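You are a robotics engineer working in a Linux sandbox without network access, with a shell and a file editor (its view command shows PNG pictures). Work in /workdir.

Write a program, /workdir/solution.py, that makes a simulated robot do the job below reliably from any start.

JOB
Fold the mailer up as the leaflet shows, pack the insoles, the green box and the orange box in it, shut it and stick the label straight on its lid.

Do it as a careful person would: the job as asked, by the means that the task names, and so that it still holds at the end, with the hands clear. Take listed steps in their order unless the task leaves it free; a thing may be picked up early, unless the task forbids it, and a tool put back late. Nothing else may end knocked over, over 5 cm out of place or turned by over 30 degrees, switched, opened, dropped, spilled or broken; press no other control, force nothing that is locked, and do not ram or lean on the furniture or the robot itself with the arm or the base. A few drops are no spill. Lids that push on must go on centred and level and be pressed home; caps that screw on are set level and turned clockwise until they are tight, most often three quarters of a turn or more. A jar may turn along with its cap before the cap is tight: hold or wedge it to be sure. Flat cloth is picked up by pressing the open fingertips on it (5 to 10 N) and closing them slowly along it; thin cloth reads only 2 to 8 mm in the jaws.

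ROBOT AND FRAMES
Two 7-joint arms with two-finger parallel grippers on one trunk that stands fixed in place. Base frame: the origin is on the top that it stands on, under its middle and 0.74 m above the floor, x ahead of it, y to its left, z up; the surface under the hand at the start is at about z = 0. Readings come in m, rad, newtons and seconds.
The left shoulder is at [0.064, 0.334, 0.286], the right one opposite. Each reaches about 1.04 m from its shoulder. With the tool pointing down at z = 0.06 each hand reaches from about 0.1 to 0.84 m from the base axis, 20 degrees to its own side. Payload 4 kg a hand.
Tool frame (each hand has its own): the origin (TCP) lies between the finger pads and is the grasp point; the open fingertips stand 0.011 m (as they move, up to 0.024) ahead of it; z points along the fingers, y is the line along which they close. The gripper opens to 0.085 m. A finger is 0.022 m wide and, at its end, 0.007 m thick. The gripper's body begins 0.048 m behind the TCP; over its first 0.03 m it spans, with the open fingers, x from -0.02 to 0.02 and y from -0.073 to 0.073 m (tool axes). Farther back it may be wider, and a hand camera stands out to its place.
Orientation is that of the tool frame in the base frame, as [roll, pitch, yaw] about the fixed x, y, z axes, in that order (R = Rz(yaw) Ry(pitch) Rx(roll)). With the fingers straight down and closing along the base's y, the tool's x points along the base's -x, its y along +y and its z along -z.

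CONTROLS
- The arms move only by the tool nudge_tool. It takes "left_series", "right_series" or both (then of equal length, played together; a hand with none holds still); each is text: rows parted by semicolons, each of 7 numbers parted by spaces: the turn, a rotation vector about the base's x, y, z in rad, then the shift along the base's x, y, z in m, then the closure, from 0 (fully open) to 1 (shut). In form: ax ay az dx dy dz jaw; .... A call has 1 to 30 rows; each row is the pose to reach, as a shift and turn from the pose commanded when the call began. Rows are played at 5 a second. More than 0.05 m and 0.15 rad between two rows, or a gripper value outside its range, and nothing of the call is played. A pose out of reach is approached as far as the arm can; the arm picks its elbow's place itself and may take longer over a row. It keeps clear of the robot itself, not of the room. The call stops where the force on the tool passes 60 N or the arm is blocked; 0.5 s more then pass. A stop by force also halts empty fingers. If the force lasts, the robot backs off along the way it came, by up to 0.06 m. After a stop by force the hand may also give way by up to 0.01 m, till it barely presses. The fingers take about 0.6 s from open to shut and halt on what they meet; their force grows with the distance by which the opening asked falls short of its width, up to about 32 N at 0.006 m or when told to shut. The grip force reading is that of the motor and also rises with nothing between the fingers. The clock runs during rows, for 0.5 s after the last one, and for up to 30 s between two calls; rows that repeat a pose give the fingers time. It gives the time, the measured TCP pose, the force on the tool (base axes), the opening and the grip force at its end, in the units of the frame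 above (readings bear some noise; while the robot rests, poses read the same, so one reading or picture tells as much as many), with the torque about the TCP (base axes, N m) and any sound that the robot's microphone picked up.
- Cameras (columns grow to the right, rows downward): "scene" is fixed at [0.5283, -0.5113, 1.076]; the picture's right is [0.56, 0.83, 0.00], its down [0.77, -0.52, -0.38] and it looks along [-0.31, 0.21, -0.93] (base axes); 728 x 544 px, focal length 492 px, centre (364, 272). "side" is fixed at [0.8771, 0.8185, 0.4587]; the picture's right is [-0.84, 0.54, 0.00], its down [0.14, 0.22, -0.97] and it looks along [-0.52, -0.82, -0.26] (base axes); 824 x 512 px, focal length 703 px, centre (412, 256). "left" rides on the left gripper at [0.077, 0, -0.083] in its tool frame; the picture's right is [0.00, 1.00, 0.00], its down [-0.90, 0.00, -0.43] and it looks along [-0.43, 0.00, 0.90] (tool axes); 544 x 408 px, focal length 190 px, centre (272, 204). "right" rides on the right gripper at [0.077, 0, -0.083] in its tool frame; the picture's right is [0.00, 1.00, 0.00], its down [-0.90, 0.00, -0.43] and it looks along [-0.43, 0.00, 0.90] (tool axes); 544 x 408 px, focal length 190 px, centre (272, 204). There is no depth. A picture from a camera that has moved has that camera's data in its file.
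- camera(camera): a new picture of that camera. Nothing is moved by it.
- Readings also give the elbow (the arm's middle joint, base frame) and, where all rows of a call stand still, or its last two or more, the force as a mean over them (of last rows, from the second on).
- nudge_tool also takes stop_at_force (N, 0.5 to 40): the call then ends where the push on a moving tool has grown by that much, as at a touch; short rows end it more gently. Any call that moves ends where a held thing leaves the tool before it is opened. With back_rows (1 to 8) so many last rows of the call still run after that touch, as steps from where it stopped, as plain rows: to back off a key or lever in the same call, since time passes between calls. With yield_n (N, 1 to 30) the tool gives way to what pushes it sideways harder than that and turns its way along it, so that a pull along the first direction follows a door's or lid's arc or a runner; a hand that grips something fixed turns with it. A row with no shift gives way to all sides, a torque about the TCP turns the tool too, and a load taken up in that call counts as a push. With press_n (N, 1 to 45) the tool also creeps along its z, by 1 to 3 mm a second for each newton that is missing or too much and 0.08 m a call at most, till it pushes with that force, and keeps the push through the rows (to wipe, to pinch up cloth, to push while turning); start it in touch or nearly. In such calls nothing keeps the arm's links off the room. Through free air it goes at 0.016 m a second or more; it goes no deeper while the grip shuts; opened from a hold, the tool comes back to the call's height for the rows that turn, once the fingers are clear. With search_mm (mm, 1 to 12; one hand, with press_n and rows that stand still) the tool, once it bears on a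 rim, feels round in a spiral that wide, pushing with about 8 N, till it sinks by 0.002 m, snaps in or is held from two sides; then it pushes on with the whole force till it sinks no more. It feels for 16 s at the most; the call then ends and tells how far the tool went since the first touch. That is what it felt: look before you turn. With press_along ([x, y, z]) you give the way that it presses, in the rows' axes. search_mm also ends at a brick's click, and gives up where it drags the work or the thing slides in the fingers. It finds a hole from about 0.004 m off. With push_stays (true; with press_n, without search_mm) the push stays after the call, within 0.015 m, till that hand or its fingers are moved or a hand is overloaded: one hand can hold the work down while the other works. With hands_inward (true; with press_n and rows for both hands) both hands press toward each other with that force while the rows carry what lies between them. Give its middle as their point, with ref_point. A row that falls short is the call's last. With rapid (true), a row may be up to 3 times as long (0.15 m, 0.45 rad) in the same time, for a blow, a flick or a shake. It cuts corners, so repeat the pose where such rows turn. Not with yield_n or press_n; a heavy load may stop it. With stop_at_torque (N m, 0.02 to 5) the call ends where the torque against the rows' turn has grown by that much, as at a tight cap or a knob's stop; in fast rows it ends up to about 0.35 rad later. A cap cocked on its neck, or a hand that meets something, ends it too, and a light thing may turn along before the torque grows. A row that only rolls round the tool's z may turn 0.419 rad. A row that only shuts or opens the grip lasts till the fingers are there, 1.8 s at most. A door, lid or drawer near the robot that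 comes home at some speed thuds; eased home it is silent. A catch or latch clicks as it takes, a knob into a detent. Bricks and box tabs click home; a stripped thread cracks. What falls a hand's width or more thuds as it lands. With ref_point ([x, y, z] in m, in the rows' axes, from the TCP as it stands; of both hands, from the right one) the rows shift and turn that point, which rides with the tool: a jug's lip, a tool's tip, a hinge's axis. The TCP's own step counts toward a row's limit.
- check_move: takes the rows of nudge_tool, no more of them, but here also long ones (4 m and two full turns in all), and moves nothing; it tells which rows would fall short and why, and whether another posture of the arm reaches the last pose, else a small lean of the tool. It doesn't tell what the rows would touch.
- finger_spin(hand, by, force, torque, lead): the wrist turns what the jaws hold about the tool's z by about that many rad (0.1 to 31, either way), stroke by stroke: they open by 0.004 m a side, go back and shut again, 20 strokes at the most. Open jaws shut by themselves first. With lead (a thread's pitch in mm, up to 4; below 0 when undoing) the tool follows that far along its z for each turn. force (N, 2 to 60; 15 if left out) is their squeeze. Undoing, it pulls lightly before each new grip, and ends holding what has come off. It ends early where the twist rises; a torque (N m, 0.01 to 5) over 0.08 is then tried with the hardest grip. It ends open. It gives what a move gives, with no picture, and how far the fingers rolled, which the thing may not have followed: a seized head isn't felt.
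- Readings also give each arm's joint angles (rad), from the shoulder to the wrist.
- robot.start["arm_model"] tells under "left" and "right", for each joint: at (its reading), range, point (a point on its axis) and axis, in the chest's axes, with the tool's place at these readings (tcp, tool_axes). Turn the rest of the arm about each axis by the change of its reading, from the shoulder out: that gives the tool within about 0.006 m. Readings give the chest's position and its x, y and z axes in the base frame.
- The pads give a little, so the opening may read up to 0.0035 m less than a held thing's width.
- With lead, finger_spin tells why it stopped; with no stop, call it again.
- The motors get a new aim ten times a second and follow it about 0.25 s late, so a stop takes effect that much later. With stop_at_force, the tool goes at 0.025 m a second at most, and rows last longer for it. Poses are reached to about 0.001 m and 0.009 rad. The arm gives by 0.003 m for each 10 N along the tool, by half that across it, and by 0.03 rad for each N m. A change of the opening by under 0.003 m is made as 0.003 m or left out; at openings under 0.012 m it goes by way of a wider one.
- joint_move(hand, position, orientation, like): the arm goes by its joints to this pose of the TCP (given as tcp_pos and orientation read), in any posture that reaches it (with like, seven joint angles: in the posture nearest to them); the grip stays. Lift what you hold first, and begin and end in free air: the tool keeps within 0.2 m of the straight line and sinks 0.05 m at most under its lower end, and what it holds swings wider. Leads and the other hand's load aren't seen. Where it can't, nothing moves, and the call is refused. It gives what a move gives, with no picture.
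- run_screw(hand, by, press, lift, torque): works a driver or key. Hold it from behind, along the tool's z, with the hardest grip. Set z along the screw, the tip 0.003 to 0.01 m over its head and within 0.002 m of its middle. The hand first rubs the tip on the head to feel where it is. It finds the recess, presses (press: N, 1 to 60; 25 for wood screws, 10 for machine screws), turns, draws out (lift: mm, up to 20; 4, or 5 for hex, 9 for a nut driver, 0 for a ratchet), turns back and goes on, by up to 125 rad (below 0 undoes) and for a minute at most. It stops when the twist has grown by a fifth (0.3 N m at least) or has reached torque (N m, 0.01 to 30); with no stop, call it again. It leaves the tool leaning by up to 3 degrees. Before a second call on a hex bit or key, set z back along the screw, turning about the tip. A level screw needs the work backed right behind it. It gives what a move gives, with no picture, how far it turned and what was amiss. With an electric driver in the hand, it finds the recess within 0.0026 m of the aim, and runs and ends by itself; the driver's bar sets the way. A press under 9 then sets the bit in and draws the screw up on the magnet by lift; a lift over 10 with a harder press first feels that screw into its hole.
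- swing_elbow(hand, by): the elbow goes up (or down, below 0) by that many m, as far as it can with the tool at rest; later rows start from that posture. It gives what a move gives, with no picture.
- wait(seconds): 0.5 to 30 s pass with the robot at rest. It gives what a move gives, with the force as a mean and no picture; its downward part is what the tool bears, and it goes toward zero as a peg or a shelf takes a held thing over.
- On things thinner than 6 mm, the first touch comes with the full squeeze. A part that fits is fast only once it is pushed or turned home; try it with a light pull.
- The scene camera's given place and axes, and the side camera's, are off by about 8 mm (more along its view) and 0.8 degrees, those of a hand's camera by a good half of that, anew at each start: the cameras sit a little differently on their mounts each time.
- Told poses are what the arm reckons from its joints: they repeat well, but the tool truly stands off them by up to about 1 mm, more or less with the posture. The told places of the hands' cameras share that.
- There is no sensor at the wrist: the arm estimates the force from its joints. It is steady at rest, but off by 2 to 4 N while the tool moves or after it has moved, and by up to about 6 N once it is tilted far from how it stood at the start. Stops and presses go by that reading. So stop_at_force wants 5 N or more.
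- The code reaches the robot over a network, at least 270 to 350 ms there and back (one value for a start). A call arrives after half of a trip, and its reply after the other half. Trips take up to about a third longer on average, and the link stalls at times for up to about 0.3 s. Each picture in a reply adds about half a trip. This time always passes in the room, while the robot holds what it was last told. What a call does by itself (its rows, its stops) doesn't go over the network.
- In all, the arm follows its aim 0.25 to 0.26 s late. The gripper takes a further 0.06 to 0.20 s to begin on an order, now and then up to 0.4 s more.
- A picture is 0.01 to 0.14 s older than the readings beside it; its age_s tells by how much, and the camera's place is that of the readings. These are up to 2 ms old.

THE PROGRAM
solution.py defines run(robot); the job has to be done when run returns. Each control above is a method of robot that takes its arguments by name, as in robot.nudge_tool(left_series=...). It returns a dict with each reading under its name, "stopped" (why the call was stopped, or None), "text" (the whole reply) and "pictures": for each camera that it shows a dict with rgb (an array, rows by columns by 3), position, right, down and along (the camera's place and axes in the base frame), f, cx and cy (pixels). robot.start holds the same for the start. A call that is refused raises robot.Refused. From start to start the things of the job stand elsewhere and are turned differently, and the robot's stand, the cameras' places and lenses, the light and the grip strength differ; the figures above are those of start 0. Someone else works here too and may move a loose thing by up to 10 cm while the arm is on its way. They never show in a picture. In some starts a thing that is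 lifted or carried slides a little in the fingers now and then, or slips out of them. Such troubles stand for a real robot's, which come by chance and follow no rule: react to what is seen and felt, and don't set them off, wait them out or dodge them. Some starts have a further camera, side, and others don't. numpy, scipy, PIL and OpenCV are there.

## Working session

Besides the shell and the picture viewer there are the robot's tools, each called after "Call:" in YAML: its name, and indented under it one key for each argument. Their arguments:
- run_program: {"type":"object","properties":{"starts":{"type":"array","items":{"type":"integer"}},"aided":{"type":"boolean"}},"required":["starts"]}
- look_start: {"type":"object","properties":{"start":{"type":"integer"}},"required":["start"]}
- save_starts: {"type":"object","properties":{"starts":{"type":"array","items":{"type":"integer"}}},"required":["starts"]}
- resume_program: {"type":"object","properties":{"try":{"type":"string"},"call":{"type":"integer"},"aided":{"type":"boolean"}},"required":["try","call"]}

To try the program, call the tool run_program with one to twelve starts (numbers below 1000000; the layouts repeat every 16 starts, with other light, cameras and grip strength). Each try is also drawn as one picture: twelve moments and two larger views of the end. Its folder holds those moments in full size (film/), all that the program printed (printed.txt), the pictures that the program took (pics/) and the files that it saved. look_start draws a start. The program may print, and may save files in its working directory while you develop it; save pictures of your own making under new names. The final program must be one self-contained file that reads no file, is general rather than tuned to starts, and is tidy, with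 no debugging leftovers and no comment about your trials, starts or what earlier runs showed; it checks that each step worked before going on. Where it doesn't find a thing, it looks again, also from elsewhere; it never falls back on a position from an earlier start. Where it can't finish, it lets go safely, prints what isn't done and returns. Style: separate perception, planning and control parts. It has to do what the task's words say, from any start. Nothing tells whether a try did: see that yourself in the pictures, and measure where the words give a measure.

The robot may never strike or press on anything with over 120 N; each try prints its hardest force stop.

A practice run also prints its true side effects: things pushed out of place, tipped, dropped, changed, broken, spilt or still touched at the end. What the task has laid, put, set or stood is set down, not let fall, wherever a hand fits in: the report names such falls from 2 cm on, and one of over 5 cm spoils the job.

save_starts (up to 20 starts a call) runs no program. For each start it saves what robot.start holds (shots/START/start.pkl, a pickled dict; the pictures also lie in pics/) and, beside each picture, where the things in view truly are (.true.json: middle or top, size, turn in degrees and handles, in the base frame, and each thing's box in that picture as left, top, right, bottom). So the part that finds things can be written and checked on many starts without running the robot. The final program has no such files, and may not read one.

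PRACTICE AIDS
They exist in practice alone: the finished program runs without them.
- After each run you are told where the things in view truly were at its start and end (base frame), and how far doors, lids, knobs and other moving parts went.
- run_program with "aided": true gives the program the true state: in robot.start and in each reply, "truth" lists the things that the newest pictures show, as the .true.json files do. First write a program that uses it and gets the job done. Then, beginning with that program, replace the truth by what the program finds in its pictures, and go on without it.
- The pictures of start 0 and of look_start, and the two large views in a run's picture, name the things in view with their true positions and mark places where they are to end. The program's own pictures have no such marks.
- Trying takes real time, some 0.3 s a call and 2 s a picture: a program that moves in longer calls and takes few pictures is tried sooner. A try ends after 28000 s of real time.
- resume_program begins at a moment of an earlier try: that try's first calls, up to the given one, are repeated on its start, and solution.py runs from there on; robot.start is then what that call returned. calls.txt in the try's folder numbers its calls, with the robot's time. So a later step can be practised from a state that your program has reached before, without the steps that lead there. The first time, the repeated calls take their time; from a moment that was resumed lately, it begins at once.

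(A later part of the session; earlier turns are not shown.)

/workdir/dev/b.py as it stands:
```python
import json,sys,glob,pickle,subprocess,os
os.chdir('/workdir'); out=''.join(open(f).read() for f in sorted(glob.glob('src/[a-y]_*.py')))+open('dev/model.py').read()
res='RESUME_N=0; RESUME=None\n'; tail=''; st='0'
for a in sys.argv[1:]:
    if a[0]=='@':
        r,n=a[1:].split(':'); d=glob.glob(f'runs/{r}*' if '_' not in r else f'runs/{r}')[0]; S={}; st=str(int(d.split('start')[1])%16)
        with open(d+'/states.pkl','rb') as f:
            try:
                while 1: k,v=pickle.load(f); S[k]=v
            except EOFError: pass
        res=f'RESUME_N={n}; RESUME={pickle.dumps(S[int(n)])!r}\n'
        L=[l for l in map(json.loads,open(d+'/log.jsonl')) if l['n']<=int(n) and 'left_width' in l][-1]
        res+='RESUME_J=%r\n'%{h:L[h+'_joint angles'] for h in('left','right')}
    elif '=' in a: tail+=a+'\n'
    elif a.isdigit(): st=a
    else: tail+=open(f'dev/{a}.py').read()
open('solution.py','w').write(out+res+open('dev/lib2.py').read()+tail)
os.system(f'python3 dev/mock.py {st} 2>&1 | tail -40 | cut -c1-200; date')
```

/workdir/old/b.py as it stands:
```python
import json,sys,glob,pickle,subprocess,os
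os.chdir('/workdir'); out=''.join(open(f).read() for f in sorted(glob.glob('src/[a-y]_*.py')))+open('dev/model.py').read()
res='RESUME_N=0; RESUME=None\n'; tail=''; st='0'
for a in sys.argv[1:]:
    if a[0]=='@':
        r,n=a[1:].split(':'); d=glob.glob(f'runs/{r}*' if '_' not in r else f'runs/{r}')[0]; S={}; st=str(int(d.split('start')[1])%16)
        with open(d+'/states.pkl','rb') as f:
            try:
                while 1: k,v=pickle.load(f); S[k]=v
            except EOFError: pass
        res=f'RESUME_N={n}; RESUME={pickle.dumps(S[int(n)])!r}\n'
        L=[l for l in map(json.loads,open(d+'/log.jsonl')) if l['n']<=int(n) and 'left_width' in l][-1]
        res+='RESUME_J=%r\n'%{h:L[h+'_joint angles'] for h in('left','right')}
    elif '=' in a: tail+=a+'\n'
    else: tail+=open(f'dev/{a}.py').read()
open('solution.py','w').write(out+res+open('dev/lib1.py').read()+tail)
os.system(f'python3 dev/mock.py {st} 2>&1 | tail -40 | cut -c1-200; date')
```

```bash
cd /workdir && cat src/f_map.py src/g_things.py src/h_eyes.py; cat dev/lib2.py dev/real.py dev/model.py; cat dev/mock.py
```

```text
# ======================================================================================================
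# Perception: searching the bench for a thing
# ======================================================================================================
# A pattern is a list of patches. A patch is an outline in mm, and a shade that is higher inside than
# around it. A shade is a function of the colours' logarithms, counted from the picture's middling brightness.

CELL = 0.004
BAND = 4  # cells on each side of an outline that are compared
BENCH = (Place(0.16, 0, 0), (0.38, 0.92))  # the middle and half the size of what the arms can work on


def between(values, low, high):
    return np.clip((values - low) / (high - low), 0, 1)


def rectangle(length, width, x=0, y=0):
    return [(x + a * length / 2, y + b * width / 2) for a, b in ((-1, -1), (1, -1), (1, 1), (-1, 1))]


def green(r, g, b):
    return between(g - np.maximum(r, b), 0, 0.2)


def orange(r, g, b):
    return between(1.25 * r - g, 0.28, 0.42) * between(g - b - 0.5 * (r - g), -0.08, 0)


def blue(r, g, b):
    return between(b - r, 0.15, 0.5)


def cream(r, g, b):
    return between(g, -0.4, 0.5) * between(abs(r - g - 0.08), 0.2, 0.08) * between(g - b, 0, 0.1)


def white(r, g, b):
    return between(b, 0.2, 0.7)


def grey(r, g, b):
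    return between(b - r, -0.2, 0.05) * (1 - white(r, g, b))


def kraft(r, g, b):
    """The card differs from the bench only by a slight tint, so only the tint's local change is taken."""
    brown = between(abs(r - g - 0.16), 0.16, 0.1) * between(g - b, 0.08, 0.14)
    tint = (r - 1.4 * g + 0.4 * b) * brown
    near, wide = (ndimage.gaussian_filter(tint, blur) / (ndimage.gaussian_filter(brown, blur) + 1e-6) for blur in (1, 6))
    return brown * np.clip((near - wide) / 0.02, -0.5, 0.5)


class Map:
    """What some views show of a level plane, as if seen from above."""

    def __init__(self, views, height, middle, half):
        x, y = (centre + np.arange(-reach, reach, CELL) for centre, reach in zip(middle.origin, half))
        self.points = np.stack(np.broadcast_arrays(x[:, None], y, height), axis=-1)
        self.weights = [view.shows(self.points) * unit(view.position - self.points)[..., 2] ** 4 for view in views]
        self.tones = [np.moveaxis(view.tones(view.colours(view.project(self.points))), -1, 0) for view in views]

    def shaded(self, shade):
        """A shade's values all over the map; the steeper a view, the more it counts."""
        total = sum(shade(*tones) * weights for tones, weights in zip(self.tones, self.weights))
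        return np.float32(total / (sum(self.weights) + 1e-6))

    @staticmethod
    def stencil(outlines, yaw):
        """Weights that take the mean just outside of some turned outlines from the mean just inside."""
        outlines = [np.array(outline) @ turn(Z, yaw)[:2, :2].T / (1000 * CELL) for outline in outlines]
        half = int(abs(np.vstack(outlines)).max()) + BAND + 2
        mask = np.zeros((2 * half + 1,) * 2, np.uint8)
        for outline in outlines:
            cv2.fillPoly(mask, [np.int32(16 * (outline[:, ::-1] + half))], 1, shift=4)
        brush = cv2.getStructuringElement(cv2.MORPH_ELLIPSE, (2 * BAND + 1,) * 2)
        inside, outside = mask - cv2.erode(mask, brush), cv2.dilate(mask, brush) - mask
        return np.float32(inside / inside.sum() - outside / outside.sum())

    def matches(self, pattern, turns, count):
        """The places that match a pattern best, each with a score of up to 1."""
        shades = [self.shaded(shade) for shade, _ in pattern]
        yaws = np.arange(turns) * 2 * np.pi / turns
        scores = np.array([np.mean([cv2.filter2D(shaded, -1, self.stencil(outlines, yaw), borderType=cv2.BORDER_CONSTANT)
                                    for shaded, (_, outlines) in zip(shades, pattern)], axis=0) for yaw in yaws])
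        for _ in range(count):
            k, row, column = np.unravel_index(scores.argmax(), scores.shape)
            yield Place(*self.points[row, column, :2], yaws[k]), scores[k, row, column]
            scores[abs(wrap(yaws - yaws[k])) < 0.25, max(row - 4, 0):row + 5, max(column - 4, 0):column + 5] = 0


def find_bench_front(views, blank):
    """The x at which the bench ends ahead of the blank: the first step of colour that runs all along y."""
    plane = Map(views, 0, blank, (0.3, 0.25))
    shades = plane.shaded(lambda r, g, b: g), plane.shaded(lambda r, g, b: 5 * r - 7 * g + 2 * b)
    steps = np.hypot(*(ndimage.uniform_filter1d(shaded[4:] - shaded[:-4], 9) for shaded in shades))
    steps, x = np.percentile(steps, 20, axis=1), plane.points[2:-2, 0, 0]
    return x[(x > blank.origin[0]) & (steps > 0.2) & (steps == ndimage.maximum_filter1d(steps, 5))].min(initial=x[-1])


# ======================================================================================================
# Perception: the goods and the label
# ======================================================================================================

Sighting = namedtuple("Sighting", "place top")


class Thing:
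    """How a flat thing looks: its patches, and the mix of red, green and blue that drops at its edge.
    depth is the height of its sides, where they have the colour of its top."""

    def __init__(self, pattern, mix, depth=0.0):
        self.pattern, self.mix, self.depth = pattern, np.float32(mix), depth
        self.flat = np.concatenate([outline_pieces(np.array([mm(x, y, 0) - depth / 2 * Z for x, y in outline]), depth, 0.012)
                                    for _, outlines in pattern for outline in outlines])

    def evidence(self, colours, widths):
        return -beyond(step_in(np.log(colours + 4) @ self.mix, 1.2, 0.15), widths) - 0.1

    def fit(self, views, place, top, slack):
        """Fits the thing near a place, and with its top within about some slack of a height."""
        fit = Fit(views, lambda values: Place(*values[:3]).to_base(self.flat) + values[3] * Z, self.evidence,
                  [*place.origin[:2], place.yaw, top], [0.006, 0.006, 0.08, slack])
        fit.search([0, 1, 2, 3], 2, 7, 40)
        fit.refine()
        return fit

    def find(self, views, around, top, slack, beside=()):
        """The thing's place and top, around a place or else anywhere; beside are patches of what it lies on."""
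        plane = Map(views, top - self.depth / 2, *((around, (0.2, 0.2)) if around else BENCH))
        matches = [match for match in plane.matches([*self.pattern, *beside], 24, 6) if match[1] > 0.42]
        places = [place for place, score in matches if score > 0.85 * matches[0][1]]
        fits = [fit for place in places if (fit := self.fit(views, place, top, slack)).support > 0.3]
        if around and (fit := self.fit(views, around, top, slack)).support > 0.5:
            fits.append(fit)
        fit = max(fits, key=lambda fit: fit.score, default=None)
        return fit and Sighting(Place(*fit.values[:3]), fit.values[3])


THINGS = {
    "insoles": Thing([(blue, [rectangle(40, 46, -10, -1)]), (cream, INSOLE_ENDS)], (0, 0, 1)),
    "green box": Thing([(green, [rectangle(75, 54)])], (-1, 1, 0), GOODS_HEIGHT),
    "orange box": Thing([(orange, [rectangle(70, 46)])], (1.3, -0.5, -0.5), GOODS_HEIGHT),
    "label": Thing([(white, [rectangle(*1000 * LABEL)])], (0, 0.3, 0.7)),
}
FEEDER = [(grey, [rectangle(118, 72, 0, 72)])]

# A label that is held by a corner curves; this shift and these turns about its x and y give the nearest plane.
HELD_OFFSET, HELD_SAG = mm(0, 3, 0), rad([-4, -7.5])


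# ======================================================================================================
# Perception: what the job asks to see
# ======================================================================================================


class Eyes:
    """Finds the things in pictures of the hand cameras. What is not found comes back as None."""

    def __init__(self, first_pictures):
        self.card = Card()
        self.open_pictures = {hand: [first_pictures[hand]] if hand in first_pictures else [] for hand in HANDS}
        self.mounts = {}

    def calibrate(self, hand, picture, pose):
        """Learns where a camera sits, from one more picture with its gripper open."""
        self.open_pictures[hand].append(picture)
        self.mounts[hand] = find_mount(self.open_pictures[hand], pose)

    def view(self, hand, picture, poses):
        pose, (position, axes) = poses[hand], self.mounts[hand]
        balls = [hand_balls(poses[each])[:GRIPPER_BALLS if each == hand else None] for each in HANDS]
        return View(picture, pose.tcp + pose.axes @ position, pose.axes @ axes, np.vstack(balls))

    def find_blank(self, views):
        """The place of the flat mailer, anywhere on the bench."""
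        matches = Map(views, CARD, *BENCH).matches([(kraft, [panel.outline for panel in PANELS.values()])], 90, 4)
        fit = max((self.card.fit(views, place, {}) for place, _ in matches), key=lambda fit: fit.score)
        return Place(*fit.values[:3]) if fit.support > 0.38 else None

    def find_mailer(self, views, place, folds, outcomes):
        """The mailer's place, near where it was, and the angles of the folds that may have changed.
        The first of the outcomes is the meant one; another has to fit clearly better."""
        fresh = set().union(*outcomes)
        fits = [self.card.fit(views, place, {**folds, **outcome}, fresh) for outcome in outcomes]
        fit = max(fits, key=lambda fit: fit.support + 0.02 * (fit is fits[0]))
        if fit.support < 0.46:
            moved = self.card.fit(views, place, {**folds, **outcomes[0]}, fresh, widely=True)
            if moved.support > max(fit.support + 0.04, 0.42) and moved.score > fit.score:
                fit = moved
        angles = dict(zip(self.card.names[1:], fit.values[3:]))
        return Place(*fit.values[:3]) if fit.support > 0.32 else None, {name: angles[name] for name in fresh}

    @staticmethod
    def find_goods(views, goods, foot=BOARD, around=None):
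        return THINGS[goods.name].find(views, around, foot + GOODS_HEIGHT, 0.005)

    @staticmethod
    def lies_in_mailer(views, goods, foot, mailer):
        """Whether the main colour of one of the goods shows well inside the mailer's walls, however it leans."""
        plane = Map(views, foot + GOODS_HEIGHT, mailer, (0.13, 0.13))
        shade, _ = THINGS[goods.name].pattern[0]
        points = mailer.to_own(plane.points[plane.shaded(shade) > 0.9])[:, :2]
        points = points[np.all(abs(points) < mm(115, 50), axis=1)]
        room = mm(100, 58) - vec(goods.length, goods.width) / 2
        return len(points) * CELL ** 2 > 0.028 ** 2 and np.all(abs(points.mean(axis=0)) < room)

    @staticmethod
    def find_label(views, around=None):
        """The place of the label on its feeder."""
        seen = THINGS["label"].find(views, around, FEEDER_HEIGHT, 0, FEEDER)
        return seen and seen.place

    @staticmethod
    def find_stuck_label(views, mailer):
        seen = THINGS["label"].find(views, mailer, RIM, 0)
        return seen and seen.place

    @staticmethod
    def find_held_label(views, hand, grip):
        """How the fingers hold the label, in its frame, given the hand's pose and the grip that was meant."""
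        label = THINGS["label"]

        def model(values):
            sag = turn_by(vec(*values[3:], 0))
            return Place(*values[:3]).to_base(label.flat - grip.tip + HELD_OFFSET) @ (hand.axes @ grip.axes.T @ sag).T + hand.tip

        fit = Fit(views, model, label.evidence, [0, 0, 0, *HELD_SAG], [0.004, 0.004, 0.15, 0.015, 0.015])
        fit.search([0, 1, 2], 3, 11, 40)
        fit.refine()
        x, y, yaw = fit.values[:3]
        return grip.shifted(-vec(x, y, 0)).turned(turn(Z, -yaw), grip.tip) if fit.support > 0.35 else None

import json, pickle, time, sys, traceback
np.set_printoptions(precision=4, suppress=True, linewidth=200)
PIV={'right inner wall':(161,0),'right wall top':(154,0),'right outer wall':(93,0),'left inner wall':(-161,0),'left wall top':(-154,0),'left outer wall':(-93,0),'front wall':(0,-49),'back wall':(0,49),'lid':(0,110),'tuck flap':(0,205),'right front ear':(90,-80),'right back ear':(90,80),'left front ear':(-90,-80),'left back ear':(-90,80)}
ABBR={'front wall':'F','back wall':'B','lid':'L','tuck flap':'K'}
for _s,_a in(('right','+'),('left','-')):
    ABBR.update({f'{_s} front ear':'Ef'+_a,f'{_s} back ear':'Eb'+_a,f'{_s} outer wall':'O'+_a,f'{_s} wall top':'T'+_a,f'{_s} inner wall':'I'+_a,f'{_s} lid wing':'W'+_a})
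def freeze(v):
    if isinstance(v,Place): return ('#P',*v.origin[:2],v.yaw)
    if isinstance(v,Pose): return ('#O',v.tip,v.axes,v.gap)
    if isinstance(v,Block): return ('#B',*map(freeze,v))
    if isinstance(v,Goods): return ('#G',*v)
    if isinstance(v,Sighting): return ('#S',*map(freeze,v))
    if isinstance(v,list): return list(map(freeze,v))
    if isinstance(v,dict): return {freeze(k):freeze(x) for k,x in v.items()}
    return v
def thaw(v):
    if isinstance(v,tuple) and v and isinstance(v[0],str) and v[0][0]=='#': return {'#P':Place,'#O':Pose,'#B':Block,'#G':lambda n,*a:[g for g in GOODS if g.name==n][0],'#S':Sighting}[v[0]](*map(thaw,v[1:]))
    if isinstance(v,list): return list(map(thaw,v))
    if isinstance(v,dict): return {thaw(k):thaw(x) for k,x in v.items()}
    return v
def where():
    fr=sys._getframe(2); N=[]; W=None; nm=None
    while fr and fr.f_code.co_name!='run':
        L=fr.f_locals
        if W is None: W=L.get('way') if isinstance(L.get('way'),Way) else (L['ways'][0] if isinstance(L.get('ways'),tuple) and L['ways'] else None)
        if W is not None and nm is None:
            for k,v in L.items():
                if isinstance(v,SimpleNamespace):
                    for a,b in vars(v).items():
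                        if b is W: nm=(k+'.' if k!='plan' else '')+a
        if type(L.get('self')).__name__ in('Job','DevJob') and fr.f_code.co_name not in('stroke','travel','locate','<lambda>','pinch','repose','approach'): N.append(fr.f_code.co_name)
        fr=fr.f_back
    return (N[0] if N else '')+(':'+nm if nm else '')
class Spy:
    """wraps robot: keeps truth, logs"""
    def __init__(s,robot):
        s.r=robot; s.mock=type(robot).__name__=='Mock'; s.truth={}; s.Refused=robot.Refused; s.n=RESUME_N; s.fresh=set(); s.job=None; s.state=pickle.loads(RESUME) if RESUME else None; s.tag=''; s.npic=0
        st=dict(robot.start)
        if 'left_width' not in st: st.update(robot.wait(seconds=0.5)); s.n+=1
        st.setdefault('arm_model',ARM_MODEL); s.start=st; s.note(st,'start')
    def note(s,rep,name):
        if 'left_width' in rep: s.last=rep
        T=rep.get('truth') or []
        if isinstance(T,dict): T=T.get('things',[])
        if T: s.fresh={t['name'] for t in T}
        for t in T: s.truth[t['name']]=t
        with open('log.jsonl','a') as f: f.write(json.dumps(dict({k:v for k,v in rep.items() if k not in('pictures','arm_model')},call=name,n=s.n,tag=s.tag),default=str)+'\n')
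        if name!='start':
            if rep.get('stopped') and 'guide' not in s.tag: print('  STOP',s.n,s.tag,rep['stopped'][11:90])
            for line in rep.get('text','').split('\n'):
                if any(w in line.lower() for w in(' short','thud')): print('  TXT',s.n,s.tag,line[:200])
    def __getattr__(s,name):
        f=getattr(s.r,name)
        def call(**k):
            s.save()
            if name!='camera': s.tag=where()
            s.n+=1
            try: rep=f(**k)
            except s.Refused as e: print('  REFUSED',s.n,s.tag,str(e)[:200]); raise
            s.note(rep,name); s.npic+=name=='camera'
            return rep
        return call
    def attach(s,job):
        s.job=job; rig=job.rig
        if s.state:
            S=thaw(s.state['job']); rig.aim=S['aim']; vars(job).update(S['job']); vars(job.room).update(S['room']); vars(job.eyes).update(S['eyes'])
            if s.mock:
                for h,a in rig.aim.items(): s.r.st.update({h+'_tcp_pos':list(a.tcp),h+'_orientation':list(Rotation.from_matrix(a.axes).as_euler('xyz')),h+'_width':a.gap,h+'_joint angles':RESUME_J[h]})
                s.r.st['truth']=list(s.state['truth'].values()); s.truth={}; s.fresh=set()
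            s.truth={**s.state['truth'],**s.truth}
    def save(s):
        j=s.job
        if j and not s.mock:
            own=lambda o:{k:v for k,v in vars(o).items() if k not in('rig','room','eyes','arms','robot','spy','card','open_pictures') and not callable(v)}
            with open('states.pkl','ab') as f: pickle.dump((s.n,dict(truth=s.truth,job=freeze(dict(aim=j.rig.aim,job=own(j),room=own(j.room),eyes=own(j.eyes))))),f)
    def place(s):
        m=s.truth['mailer']; A=[(0,0)];B=[m['centre'][:2]]
        for n,p in PIV.items():
            t=s.truth.get('mailer '+n)
            if t and t['name'] in s.fresh and abs(t['pivot'][2]-0.002)<0.004: A.append(vec(*p)/1000);B.append(t['pivot'][:2])
        if len(A)<4: return Place(*m['centre'][:2],rad(m['yaw']))
        A=np.array(A,float)@[1,1j];B=np.array(B)@[1,1j]
        a=np.angle(((B-B.mean())*np.conj(A-A.mean())).sum()); c=B.mean()-A.mean()*np.exp(1j*a)
        return Place(c.real,c.imag,a)
    def of(s,name): t=s.truth[name]; return Place(*t['centre'][:2],rad(t['yaw']))
    def see(s,name):
        for cam in('side','scene'):
            if name in s.fresh and (name!='mailer' or sum(n.startswith('mailer') for n in s.fresh)>9): break
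            try: s.camera(camera=cam)
            except s.Refused: pass
    def brief(s):
        m=s.truth.get('mailer')
        return f"[{s.n}] t{s.last['t']:.0f} "+("M(%.0f,%.0f,%.0f) "%(*np.array(m['centre'][:2])*1000,m['yaw'])+' '.join(f"{a}{s.truth['mailer '+n]['now']:.0f}" for n,a in ABBR.items() if abs(s.truth.get('mailer '+n,{}).get('now',0))>2) if m else '')
class MockEyes:
    def __init__(e,s): e.spy=s; e.mounts={}
    def calibrate(e,*a): pass
    def view(e,*a): pass
    def find_blank(e,v): return e.spy.place()
    def find_mailer(e,v,place,folds,o): return place,o[0]
    def find_goods(e,v,g,foot=BOARD,around=None): return Sighting(around or e.spy.of(g.name),foot+GOODS_HEIGHT)
    def lies_in_mailer(e,*a): return True
    def find_label(e,v,around=None): return e.spy.of('label')
    def find_stuck_label(e,v,m): return m
    def find_held_label(e,v,h,g): return g
TN={'front':'front wall','back':'back wall','lid':'lid','tuck':'tuck flap'}
for _s,_a in((1,'right '),(-1,'left ')): TN.update({('front ear',_s):_a+'front ear',('back ear',_s):_a+'back ear',('wing',_s):_a+'lid wing',('outer',_s):_a+'outer wall',('top',_s):_a+'wall top',('inner',_s):_a+'inner wall'})
def watch(s,j):
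    views,fm,cf,fg,fl,fh,fs=j.views,j.eyes.find_mailer,j.eyes.card.fit,j.eyes.find_goods,j.eyes.find_label,j.eyes.find_held_label,j.eyes.find_stuck_label; fits=[]; s.errs=[]; s.sups=[]
    def w_views(*hands):
        hands=hands or HANDS; s.look=dict(n=s.n,tag=s.tag,pics={h:s.npic+k for k,h in enumerate(hands)},hands=freeze({h:j.rig.pose(h) for h in HANDS}),mounts=j.eyes.mounts); return views(*hands)
    def log(kind,**k):
        with open('looks.pkl','ab') as f: pickle.dump(dict(s.look,kind=kind,truth=s.truth,fresh=s.fresh,place=freeze(s.place()) if 'mailer' in s.truth else None,**freeze(k)),f)
    def w_cf(*a,**k): f=cf(*a,**k); fits.append(f); return f
    def w_fm(v,place,folds,o):
        fits.clear(); ch=o[0]; p,A=fm(v,place,folds,o); log('mailer',prior=place,folds=dict(folds),changes=ch,result=p,angles=A); sup=max(f.support for f in fits); s.sups.append(sup); bad=sup<.46; msg=''
        if p and 'mailer' in s.fresh:
            T=s.place(); e=vec(*T.to_own(p.origin)[:2]*1e3,deg(wrap(p.yaw-T.yaw))); s.errs.append(e); bad|=abs(e).max()>2.5; msg+=' err %.1f,%.1f,%.1f'%tuple(e)
            for n,a in A.items():
                t=s.truth.get('mailer '+TN[n],{})
                if t.get('name') in s.fresh and abs(t['now']-a)>(6 if n=='lid' else 14): bad=True; msg+=f" {ABBR[TN[n]]}{a:.0f}/{t['now']:.0f}"
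        if bad: print('  LOOK',s.n,s.tag,' '.join('%.2f:%.0f'%(f.support,f.score) for f in fits)+msg)
        return p,A
    def w_fg(v,g,*a): r=fg(v,g,*a); log(g.name,result=r,args=list(a)); return r
    def w_fl(v,*a): r=fl(v,*a); log('label',result=r); return r
    def w_fh(v,h,g):
        r=fh(v,h,g); log('held',result=r)
        if r: print('  held %.1f,%.1f,%.1f'%(*(r.tip-g.tip)[:2]*1e3,deg(turn_between(g.axes,r.axes)[2])),end='')
        return r
    def w_fs(v,m):
        r=fs(v,m); log('stuck',result=r)
        if r: print('  stuck %.1f,%.1f,%.1f'%(*m.to_own(r.origin)[:2]*1e3,deg(wrap(r.yaw-m.yaw,np.pi))))
        return r
    j.views,j.eyes.find_mailer,j.eyes.card.fit,j.eyes.find_goods,j.eyes.find_label,j.eyes.find_held_label,j.eyes.find_stuck_label=w_views,w_fm,w_cf,w_fg,w_fl,w_fh,w_fs
FROM,TO=0,99; DO=None
def run(robot):
    global find_bench_front
    s=Spy(robot); s.start.setdefault('pictures',{}); j=Job(s)
    if s.mock: j.eyes=MockEyes(s); find_bench_front=lambda v,M:0.305 if M.origin[0]<0.16 else 0.36; sys.stdout=sys.stderr
    else: watch(s,j)
    s.attach(j)
    if RESUME and not s.mock: j.eyes.calibrate=lambda *a:None
    if DO: exec(DO)
    for k,(name,step) in list(enumerate(j.steps()))[FROM:TO+1]:
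        if not j.attempt(name,step): print('GAVE UP'); break
        print(f'{k}:{s.n}',end=' ')
    s.save(); print(s.brief())
    if not s.mock: print('minsup %.2f'%min(s.sups,default=0),'maxerr',abs(np.array(s.errs)).max(0).round(1) if s.errs else '')
ARM_MODEL={"left": {"at": [0.82502, 0.40212, 0.02862, 1.54252, -0.01134, 1.19677, 2.34782], "range": [[-3.05433, 3.05433], [-2.19911, 2.19911], [-3.05433, 3.05433], [0.03491, 2.53073], [-3.05433, 3.05433], [-2.04204, 2.04204], [-3.05433, 3.05433]], "point": [[0.06, 0.33, -0.1283], [0.0639, 0.3336, 0.0], [0.1245, 0.2775, 0.1936], [0.1758, 0.2125, 0.3871], [0.3072, 0.0697, 0.311], [0.3762, -0.0008, 0.2723], [0.3762, -0.0009, 0.1049]], "axis": [[0.0, 0.0, -1.0], [0.7346, 0.6785, 0.0], [0.2656, -0.2875, 0.9202], [0.7164, 0.6976, 0.0112], [0.6524, -0.6642, -0.3651], [0.7136, 0.7006, 0.0006], [0.0006, 0.0003, -1.0]], "slides": [False, False, False, False, False, False, False], "tcp": [0.3763, -0.0009, -0.0372], "tool_axes": [[-1.0, 0.0008, -0.0006], [0.0008, 1.0, 0.0003], [0.0006, 0.0003, -1.0]]}, "right": {"at": [-1.48213, 0.43249, 0.10699, 1.45787, -0.0466, 1.25384, -1.54846], "range": [[-3.05433, 3.05433], [-2.19911, 2.19911], [-3.05433, 3.05433], [0.03491, 2.53073], [-3.05433, 3.05433], [-2.04204, 2.04204], [-3.05433, 3.05433]], "point": [[0.06, -0.33, -0.1283], [0.0546, -0.3305, 0.0], [0.0561, -0.4189, 0.191], [0.0703, -0.5068, 0.3818], [0.0721, -0.7048, 0.3165], [0.0699, -0.8054, 0.2834], [0.07, -0.8054, 0.116]], "axis": [[0.0, 0.0, 1.0], [0.9961, 0.0886, 0.0], [-0.0371, 0.4176, -0.9079], [0.999, -0.0084, -0.0447], [0.022, 0.9499, 0.3119], [0.9997, -0.023, -0.0004], [0.0004, -0.0003, 1.0]], "slides": [False, False, False, False, False, False, False], "tcp": [0.07, -0.8053, -0.0261], "tool_axes": [[-1.0, 0.0006, 0.0004],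 [0.0006, 1.0, 0.0003], [-0.0004, 0.0003, -1.0]]}}
"""kinematic mock: only catches python errors and row-limit errors"""
import sys,pickle,runpy,io,contextlib,os,numpy as np
from scipy.spatial.transform import Rotation as R
from scipy.spatial.distance import cdist
NT=27
def cloud(p,q,j):
    h=(1-j)*.0425; tip=np.sqrt(.0575**2-(h-.0057)**2)-.0332; P=[]
    for d,x,y in((0,.011,h+.008),(.007,.011,h+.0127),(.02,.011,h+.018),(.038,.0195,h+.026),(.05,.0195,h+.0315),(.07,.0195,max(.048,h+.03)),(.088,.0195,.062+h*.2)):
        P+=[(a*x,b*y,tip-d) for a in(-1,0,1) for b in(-1,0,1)]
    for z in np.arange(-.05,-.33,-.02): P+=[((.0375 if z>-.12 else .044)*np.cos(a),(.0375 if z>-.12 else .044)*np.sin(a),z) for a in np.arange(12)*np.pi/6]
    P+=[(x,y,z) for x in(-.054,.06,.08,.10) for y in(-.02,0,.02) for z in(-.085,-.105,-.125)]+[(x,y,z) for x in(.06,.09) for y in(-.045,-.02,0,.02,.045) for z in(-.15,-.17)]
    return q.apply(P)+p

def turn(axis,a): return R.from_rotvec(axis*a).as_matrix()
class Kin:
    def __init__(self,model,chest):
        self.limits=np.array(model["range"]); self.zero=np.array(model["at"]); self.points=np.array(model["point"])+chest
        self.axes=np.array([a/np.linalg.norm(a) for a in np.array(model["axis"])]); self.tcp=np.array(model["tcp"])+chest; self.tool=R.from_matrix(np.array(model["tool_axes"]).T).as_matrix()
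    def forward(self,joints):
        axes,shift,points,directions=np.eye(3),np.zeros(3),[],[]
        for point,axis,angle in zip(self.points,self.axes,joints-self.zero):
            points.append(axes@point+shift); directions.append(axes@axis); axes=axes@G['turn'](axis,angle); shift=points[-1]-axes@point
        return axes@self.tcp+shift,axes@self.tool,np.array(points),np.array(directions)
    def follow(self,joints,pose):
        for _ in range(2):
            tcp,tool,points,axes=self.forward(joints); J=np.vstack([np.cross(axes,tcp-points).T,axes.T])
            joints=joints+J.T@np.linalg.solve(J@J.T+1e-4*np.eye(6),np.concatenate([pose.tcp-tcp,G['turn_between'](tool,pose.axes)]))
        return joints
class Mock:
    class Refused(Exception): pass
    def __init__(s,n):
        import json
        s.start=pickle.load(open(f'/workdir/shots/{n}/start.pkl','rb')); T={}
        for c in('scene','side','left','right'):
            for t in json.load(open(f'/workdir/shots/{n}/pics/000_{c}.true.json'))['things']: T[t['name']]=t
        for k,y in(('insoles',-.5),('green box',-.58),('orange box',-.66)): T.setdefault(k,dict(name=k,centre=[.2,y,0],yaw=0))
        s.start['truth']=list(T.values()); s.st=dict(s.start,text='',stopped=None); s.A=G['Rig'](s).arms; s.arms={h:Kin(s.start['arm_model'][h],np.array(s.start['chest position'])) for h in s.A}
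    def who(s):
        return G['where']()
        f=sys._getframe(3); N=[]
        while f and f.f_code.co_name!='run':
            if f.f_code.co_name not in('play','move','stroke','travel','<module>'): N.append(f'{f.f_code.co_name}:{f.f_lineno}')
            f=f.f_back
        return N[:2]
    def nudge_tool(s,**k):
        C={h:[cloud(s.st[h+'_tcp_pos'],R.from_euler('xyz',s.st[h+'_orientation']),1-s.st[h+'_width']/.085)]*30 for h in('left','right')}
        for h in('left','right'):
            if h+'_series' in k:
                rows=np.array([[float(v) for v in r.split()] for r in k[h+'_series'].split(';')]); assert len(rows)<=30
                a=np.vstack([np.zeros(7),rows]); m=3 if k.get('rapid') else 1
                assert np.linalg.norm(np.diff(a[:,3:6],axis=0),axis=1).max()<=0.05*m
                assert (R.from_rotvec(a[1:,:3])*R.from_rotvec(a[:-1,:3]).inv()).magnitude().max()<=0.15*m
                P=s.st[h+'_tcp_pos']+rows[:,3:6]; Q=R.from_rotvec(rows[:,:3])*R.from_euler('xyz',s.st[h+'_orientation'])
                d=np.linalg.norm(P-0.3095*Q.apply([0,0,1])-[0.06,0.33 if h=='left' else -0.33,0.286],axis=1)
                if d.min()<0.243 or d.max()>0.72: print('REACH',h,s.who(),d.min().round(3),d.max().round(3),file=sys.stderr)
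                J=np.array(s.st[h+'_joint angles']); JJ=[]
                p0,q0=np.array(s.st[h+'_tcp_pos']),R.from_euler('xyz',s.st[h+'_orientation'])
                for p,q in zip(P,Q):
                    for u in(.5,1): J=s.arms[h].follow(J,G['Pose'].from_tcp(p0+u*(p-p0),(R.from_rotvec(u*(q*q0.inv()).as_rotvec())*q0).as_matrix(),0))
                    p0,q0=p,q; JJ.append(J)
                JJ=np.array(JJ); s.st[h+'_joint angles']=list(J); m=np.minimum(JJ-s.arms[h].limits[:,0],s.arms[h].limits[:,1]-JJ).min(0)
                if m.min()<0.02: print('JOINT',h,s.who(),'j',m.argmin()+1,m.min().round(2),'j6',abs(JJ[:,5]).min().round(2),file=sys.stderr)
                if os.environ.get('JV')==h: print(s.who(),J.round(2),file=sys.stderr)
                C[h]=[cloud(p,q,j) for p,q,j in zip(P,Q,rows[:,6])]
                s.st[h+'_tcp_pos']=list(s.st[h+'_tcp_pos']+rows[-1,3:6]); s.st[h+'_width']=0.085*(1-rows[-1,6])
                s.st[h+'_orientation']=list((R.from_rotvec(rows[-1,:3])*R.from_euler('xyz',s.st[h+'_orientation'])).as_euler('xyz'))
        d=min(cdist(a,b).min() for a,b in zip(*C.values())); z=min(a[:,2].min() for c in C.values() for a in [x[NT:] for x in c])
        if d<0.012 or z<-0.002: print('CLOSE',s.who(),d.round(3),z.round(3),file=sys.stderr)
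        s.st['t']+=len(rows)*0.2+0.85; w=s.who(); out=dict(s.st,text='click' if 'rock_in' in w else '')
        for h in('left','right'):
            if h+'_series' in k:
                if w.startswith('hold') or 'crease' in w: out[h+'_force']=[0,0,32]
                if w.endswith(':lift'): out[h+'_force']=[0,0,12]
                if s.st[h+'_width']<1e-4: out[h+'_width']=.01 if 'wall.grip' in w or 'rock' in w else 0.0005 if 'peel' in w else .003 if w.endswith(('grip','carry')) else .05 if w.startswith(('pack','pick','set_down')) else 0
                P=s.arms[h].forward(np.array(s.st[h+'_joint angles']))[2]; d=np.linalg.norm(np.linspace(P[3],P[5],20)[:,:2],axis=1).min()
                if d<0.075: print('POLE',h,w,d.round(3),file=sys.stderr)
        return out
    def joint_move(s,hand,position,orientation,like=None):
        s.st[hand+'_tcp_pos']=position; s.st[hand+'_orientation']=orientation; s.st[hand+'_joint angles']=like; s.st['t']+=4; return dict(s.st)
    def swing_elbow(s,hand,by):
        J=s.A[hand].posture(G['Pose'].from_tcp(np.array(s.st[hand+'_tcp_pos']),R.from_euler('xyz',s.st[hand+'_orientation']).as_matrix(),0),0)
        if s.st[hand+'_joint angles'][5]<0: print('FLIPPED',hand,file=sys.stderr)
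        s.st[hand+'_joint angles']=list(J); s.st['t']+=3; return dict(s.st)
    def wait(s,seconds): s.st['t']+=seconds; return dict(s.st)
    def __getattr__(s,n): return lambda **k: dict(s.st)
os.chdir('/tmp'); G=runpy.run_path('/workdir/solution.py'); m=Mock(int(sys.argv[1]) if len(sys.argv)>1 else 0)
with contextlib.redirect_stdout(io.StringIO()): G['run'](m)
print('mock ok, t',round(m.st['t']))
```

```bash
cd /workdir && python3 dev/b.py real 0 | tail -5 && cat src/[a-y]_*.py > solution.py && python3 -c "import solution" && wc solution.py
```

```text
CLOSE lift_edge:lift 0.008 0.011
0:22 1:55 2:98 3:144 4:161 5:178 6:195 7:222 8:238 9:254 10:273 11:275 [275] t553 M(221,-220,96) 
mock ok, t 553
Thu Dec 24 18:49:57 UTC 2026
 1990 11024 95382 solution.py
```

Call:
look_start:
  start: 8

```text
t: 0.0
left_tcp_pos: [0.0647, 0.8015, 0.2892]
left_orientation: [3.141, 0.0, -3.141]
left_force: [0.0, 0.0, 0.0]
left_ft_torque: [0.0, 0.0, 0.0]
left_width: 0.0851
left_finger_force: 0.0
left_joint angles: [-1.445, 0.405, 0.183, 1.407, -0.073, 1.337, -1.511]
left_elbow: [0.0761, 0.4961, 0.6721]
right_tcp_pos: [0.3702, 0.067, 0.3105]
right_orientation: [3.138, 0.0, 3.138]
right_force: [0.0, 0.0, 0.0]
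right_ft_torque: [0.0, 0.0, 0.0]
right_width: 0.0851
right_finger_force: 0.0
right_joint angles: [0.942, 0.471, 0.065, 1.229, -0.031, 1.44, 2.258]
right_elbow: [0.177, -0.1782, 0.661]
chest position: [0.0, -0.0, 0.2859]
chest axes: [[1.0, -0.0004, 0.0], [0.0004, 1.0, 0.0], [0.0, 0.0, 1.0]]
pictures: runs/068_start8/pics/000_scene.png, runs/068_start8/pics/000_right.png, runs/068_start8/pics/000_left.png, runs/068_start8/pics/000_side.png
```

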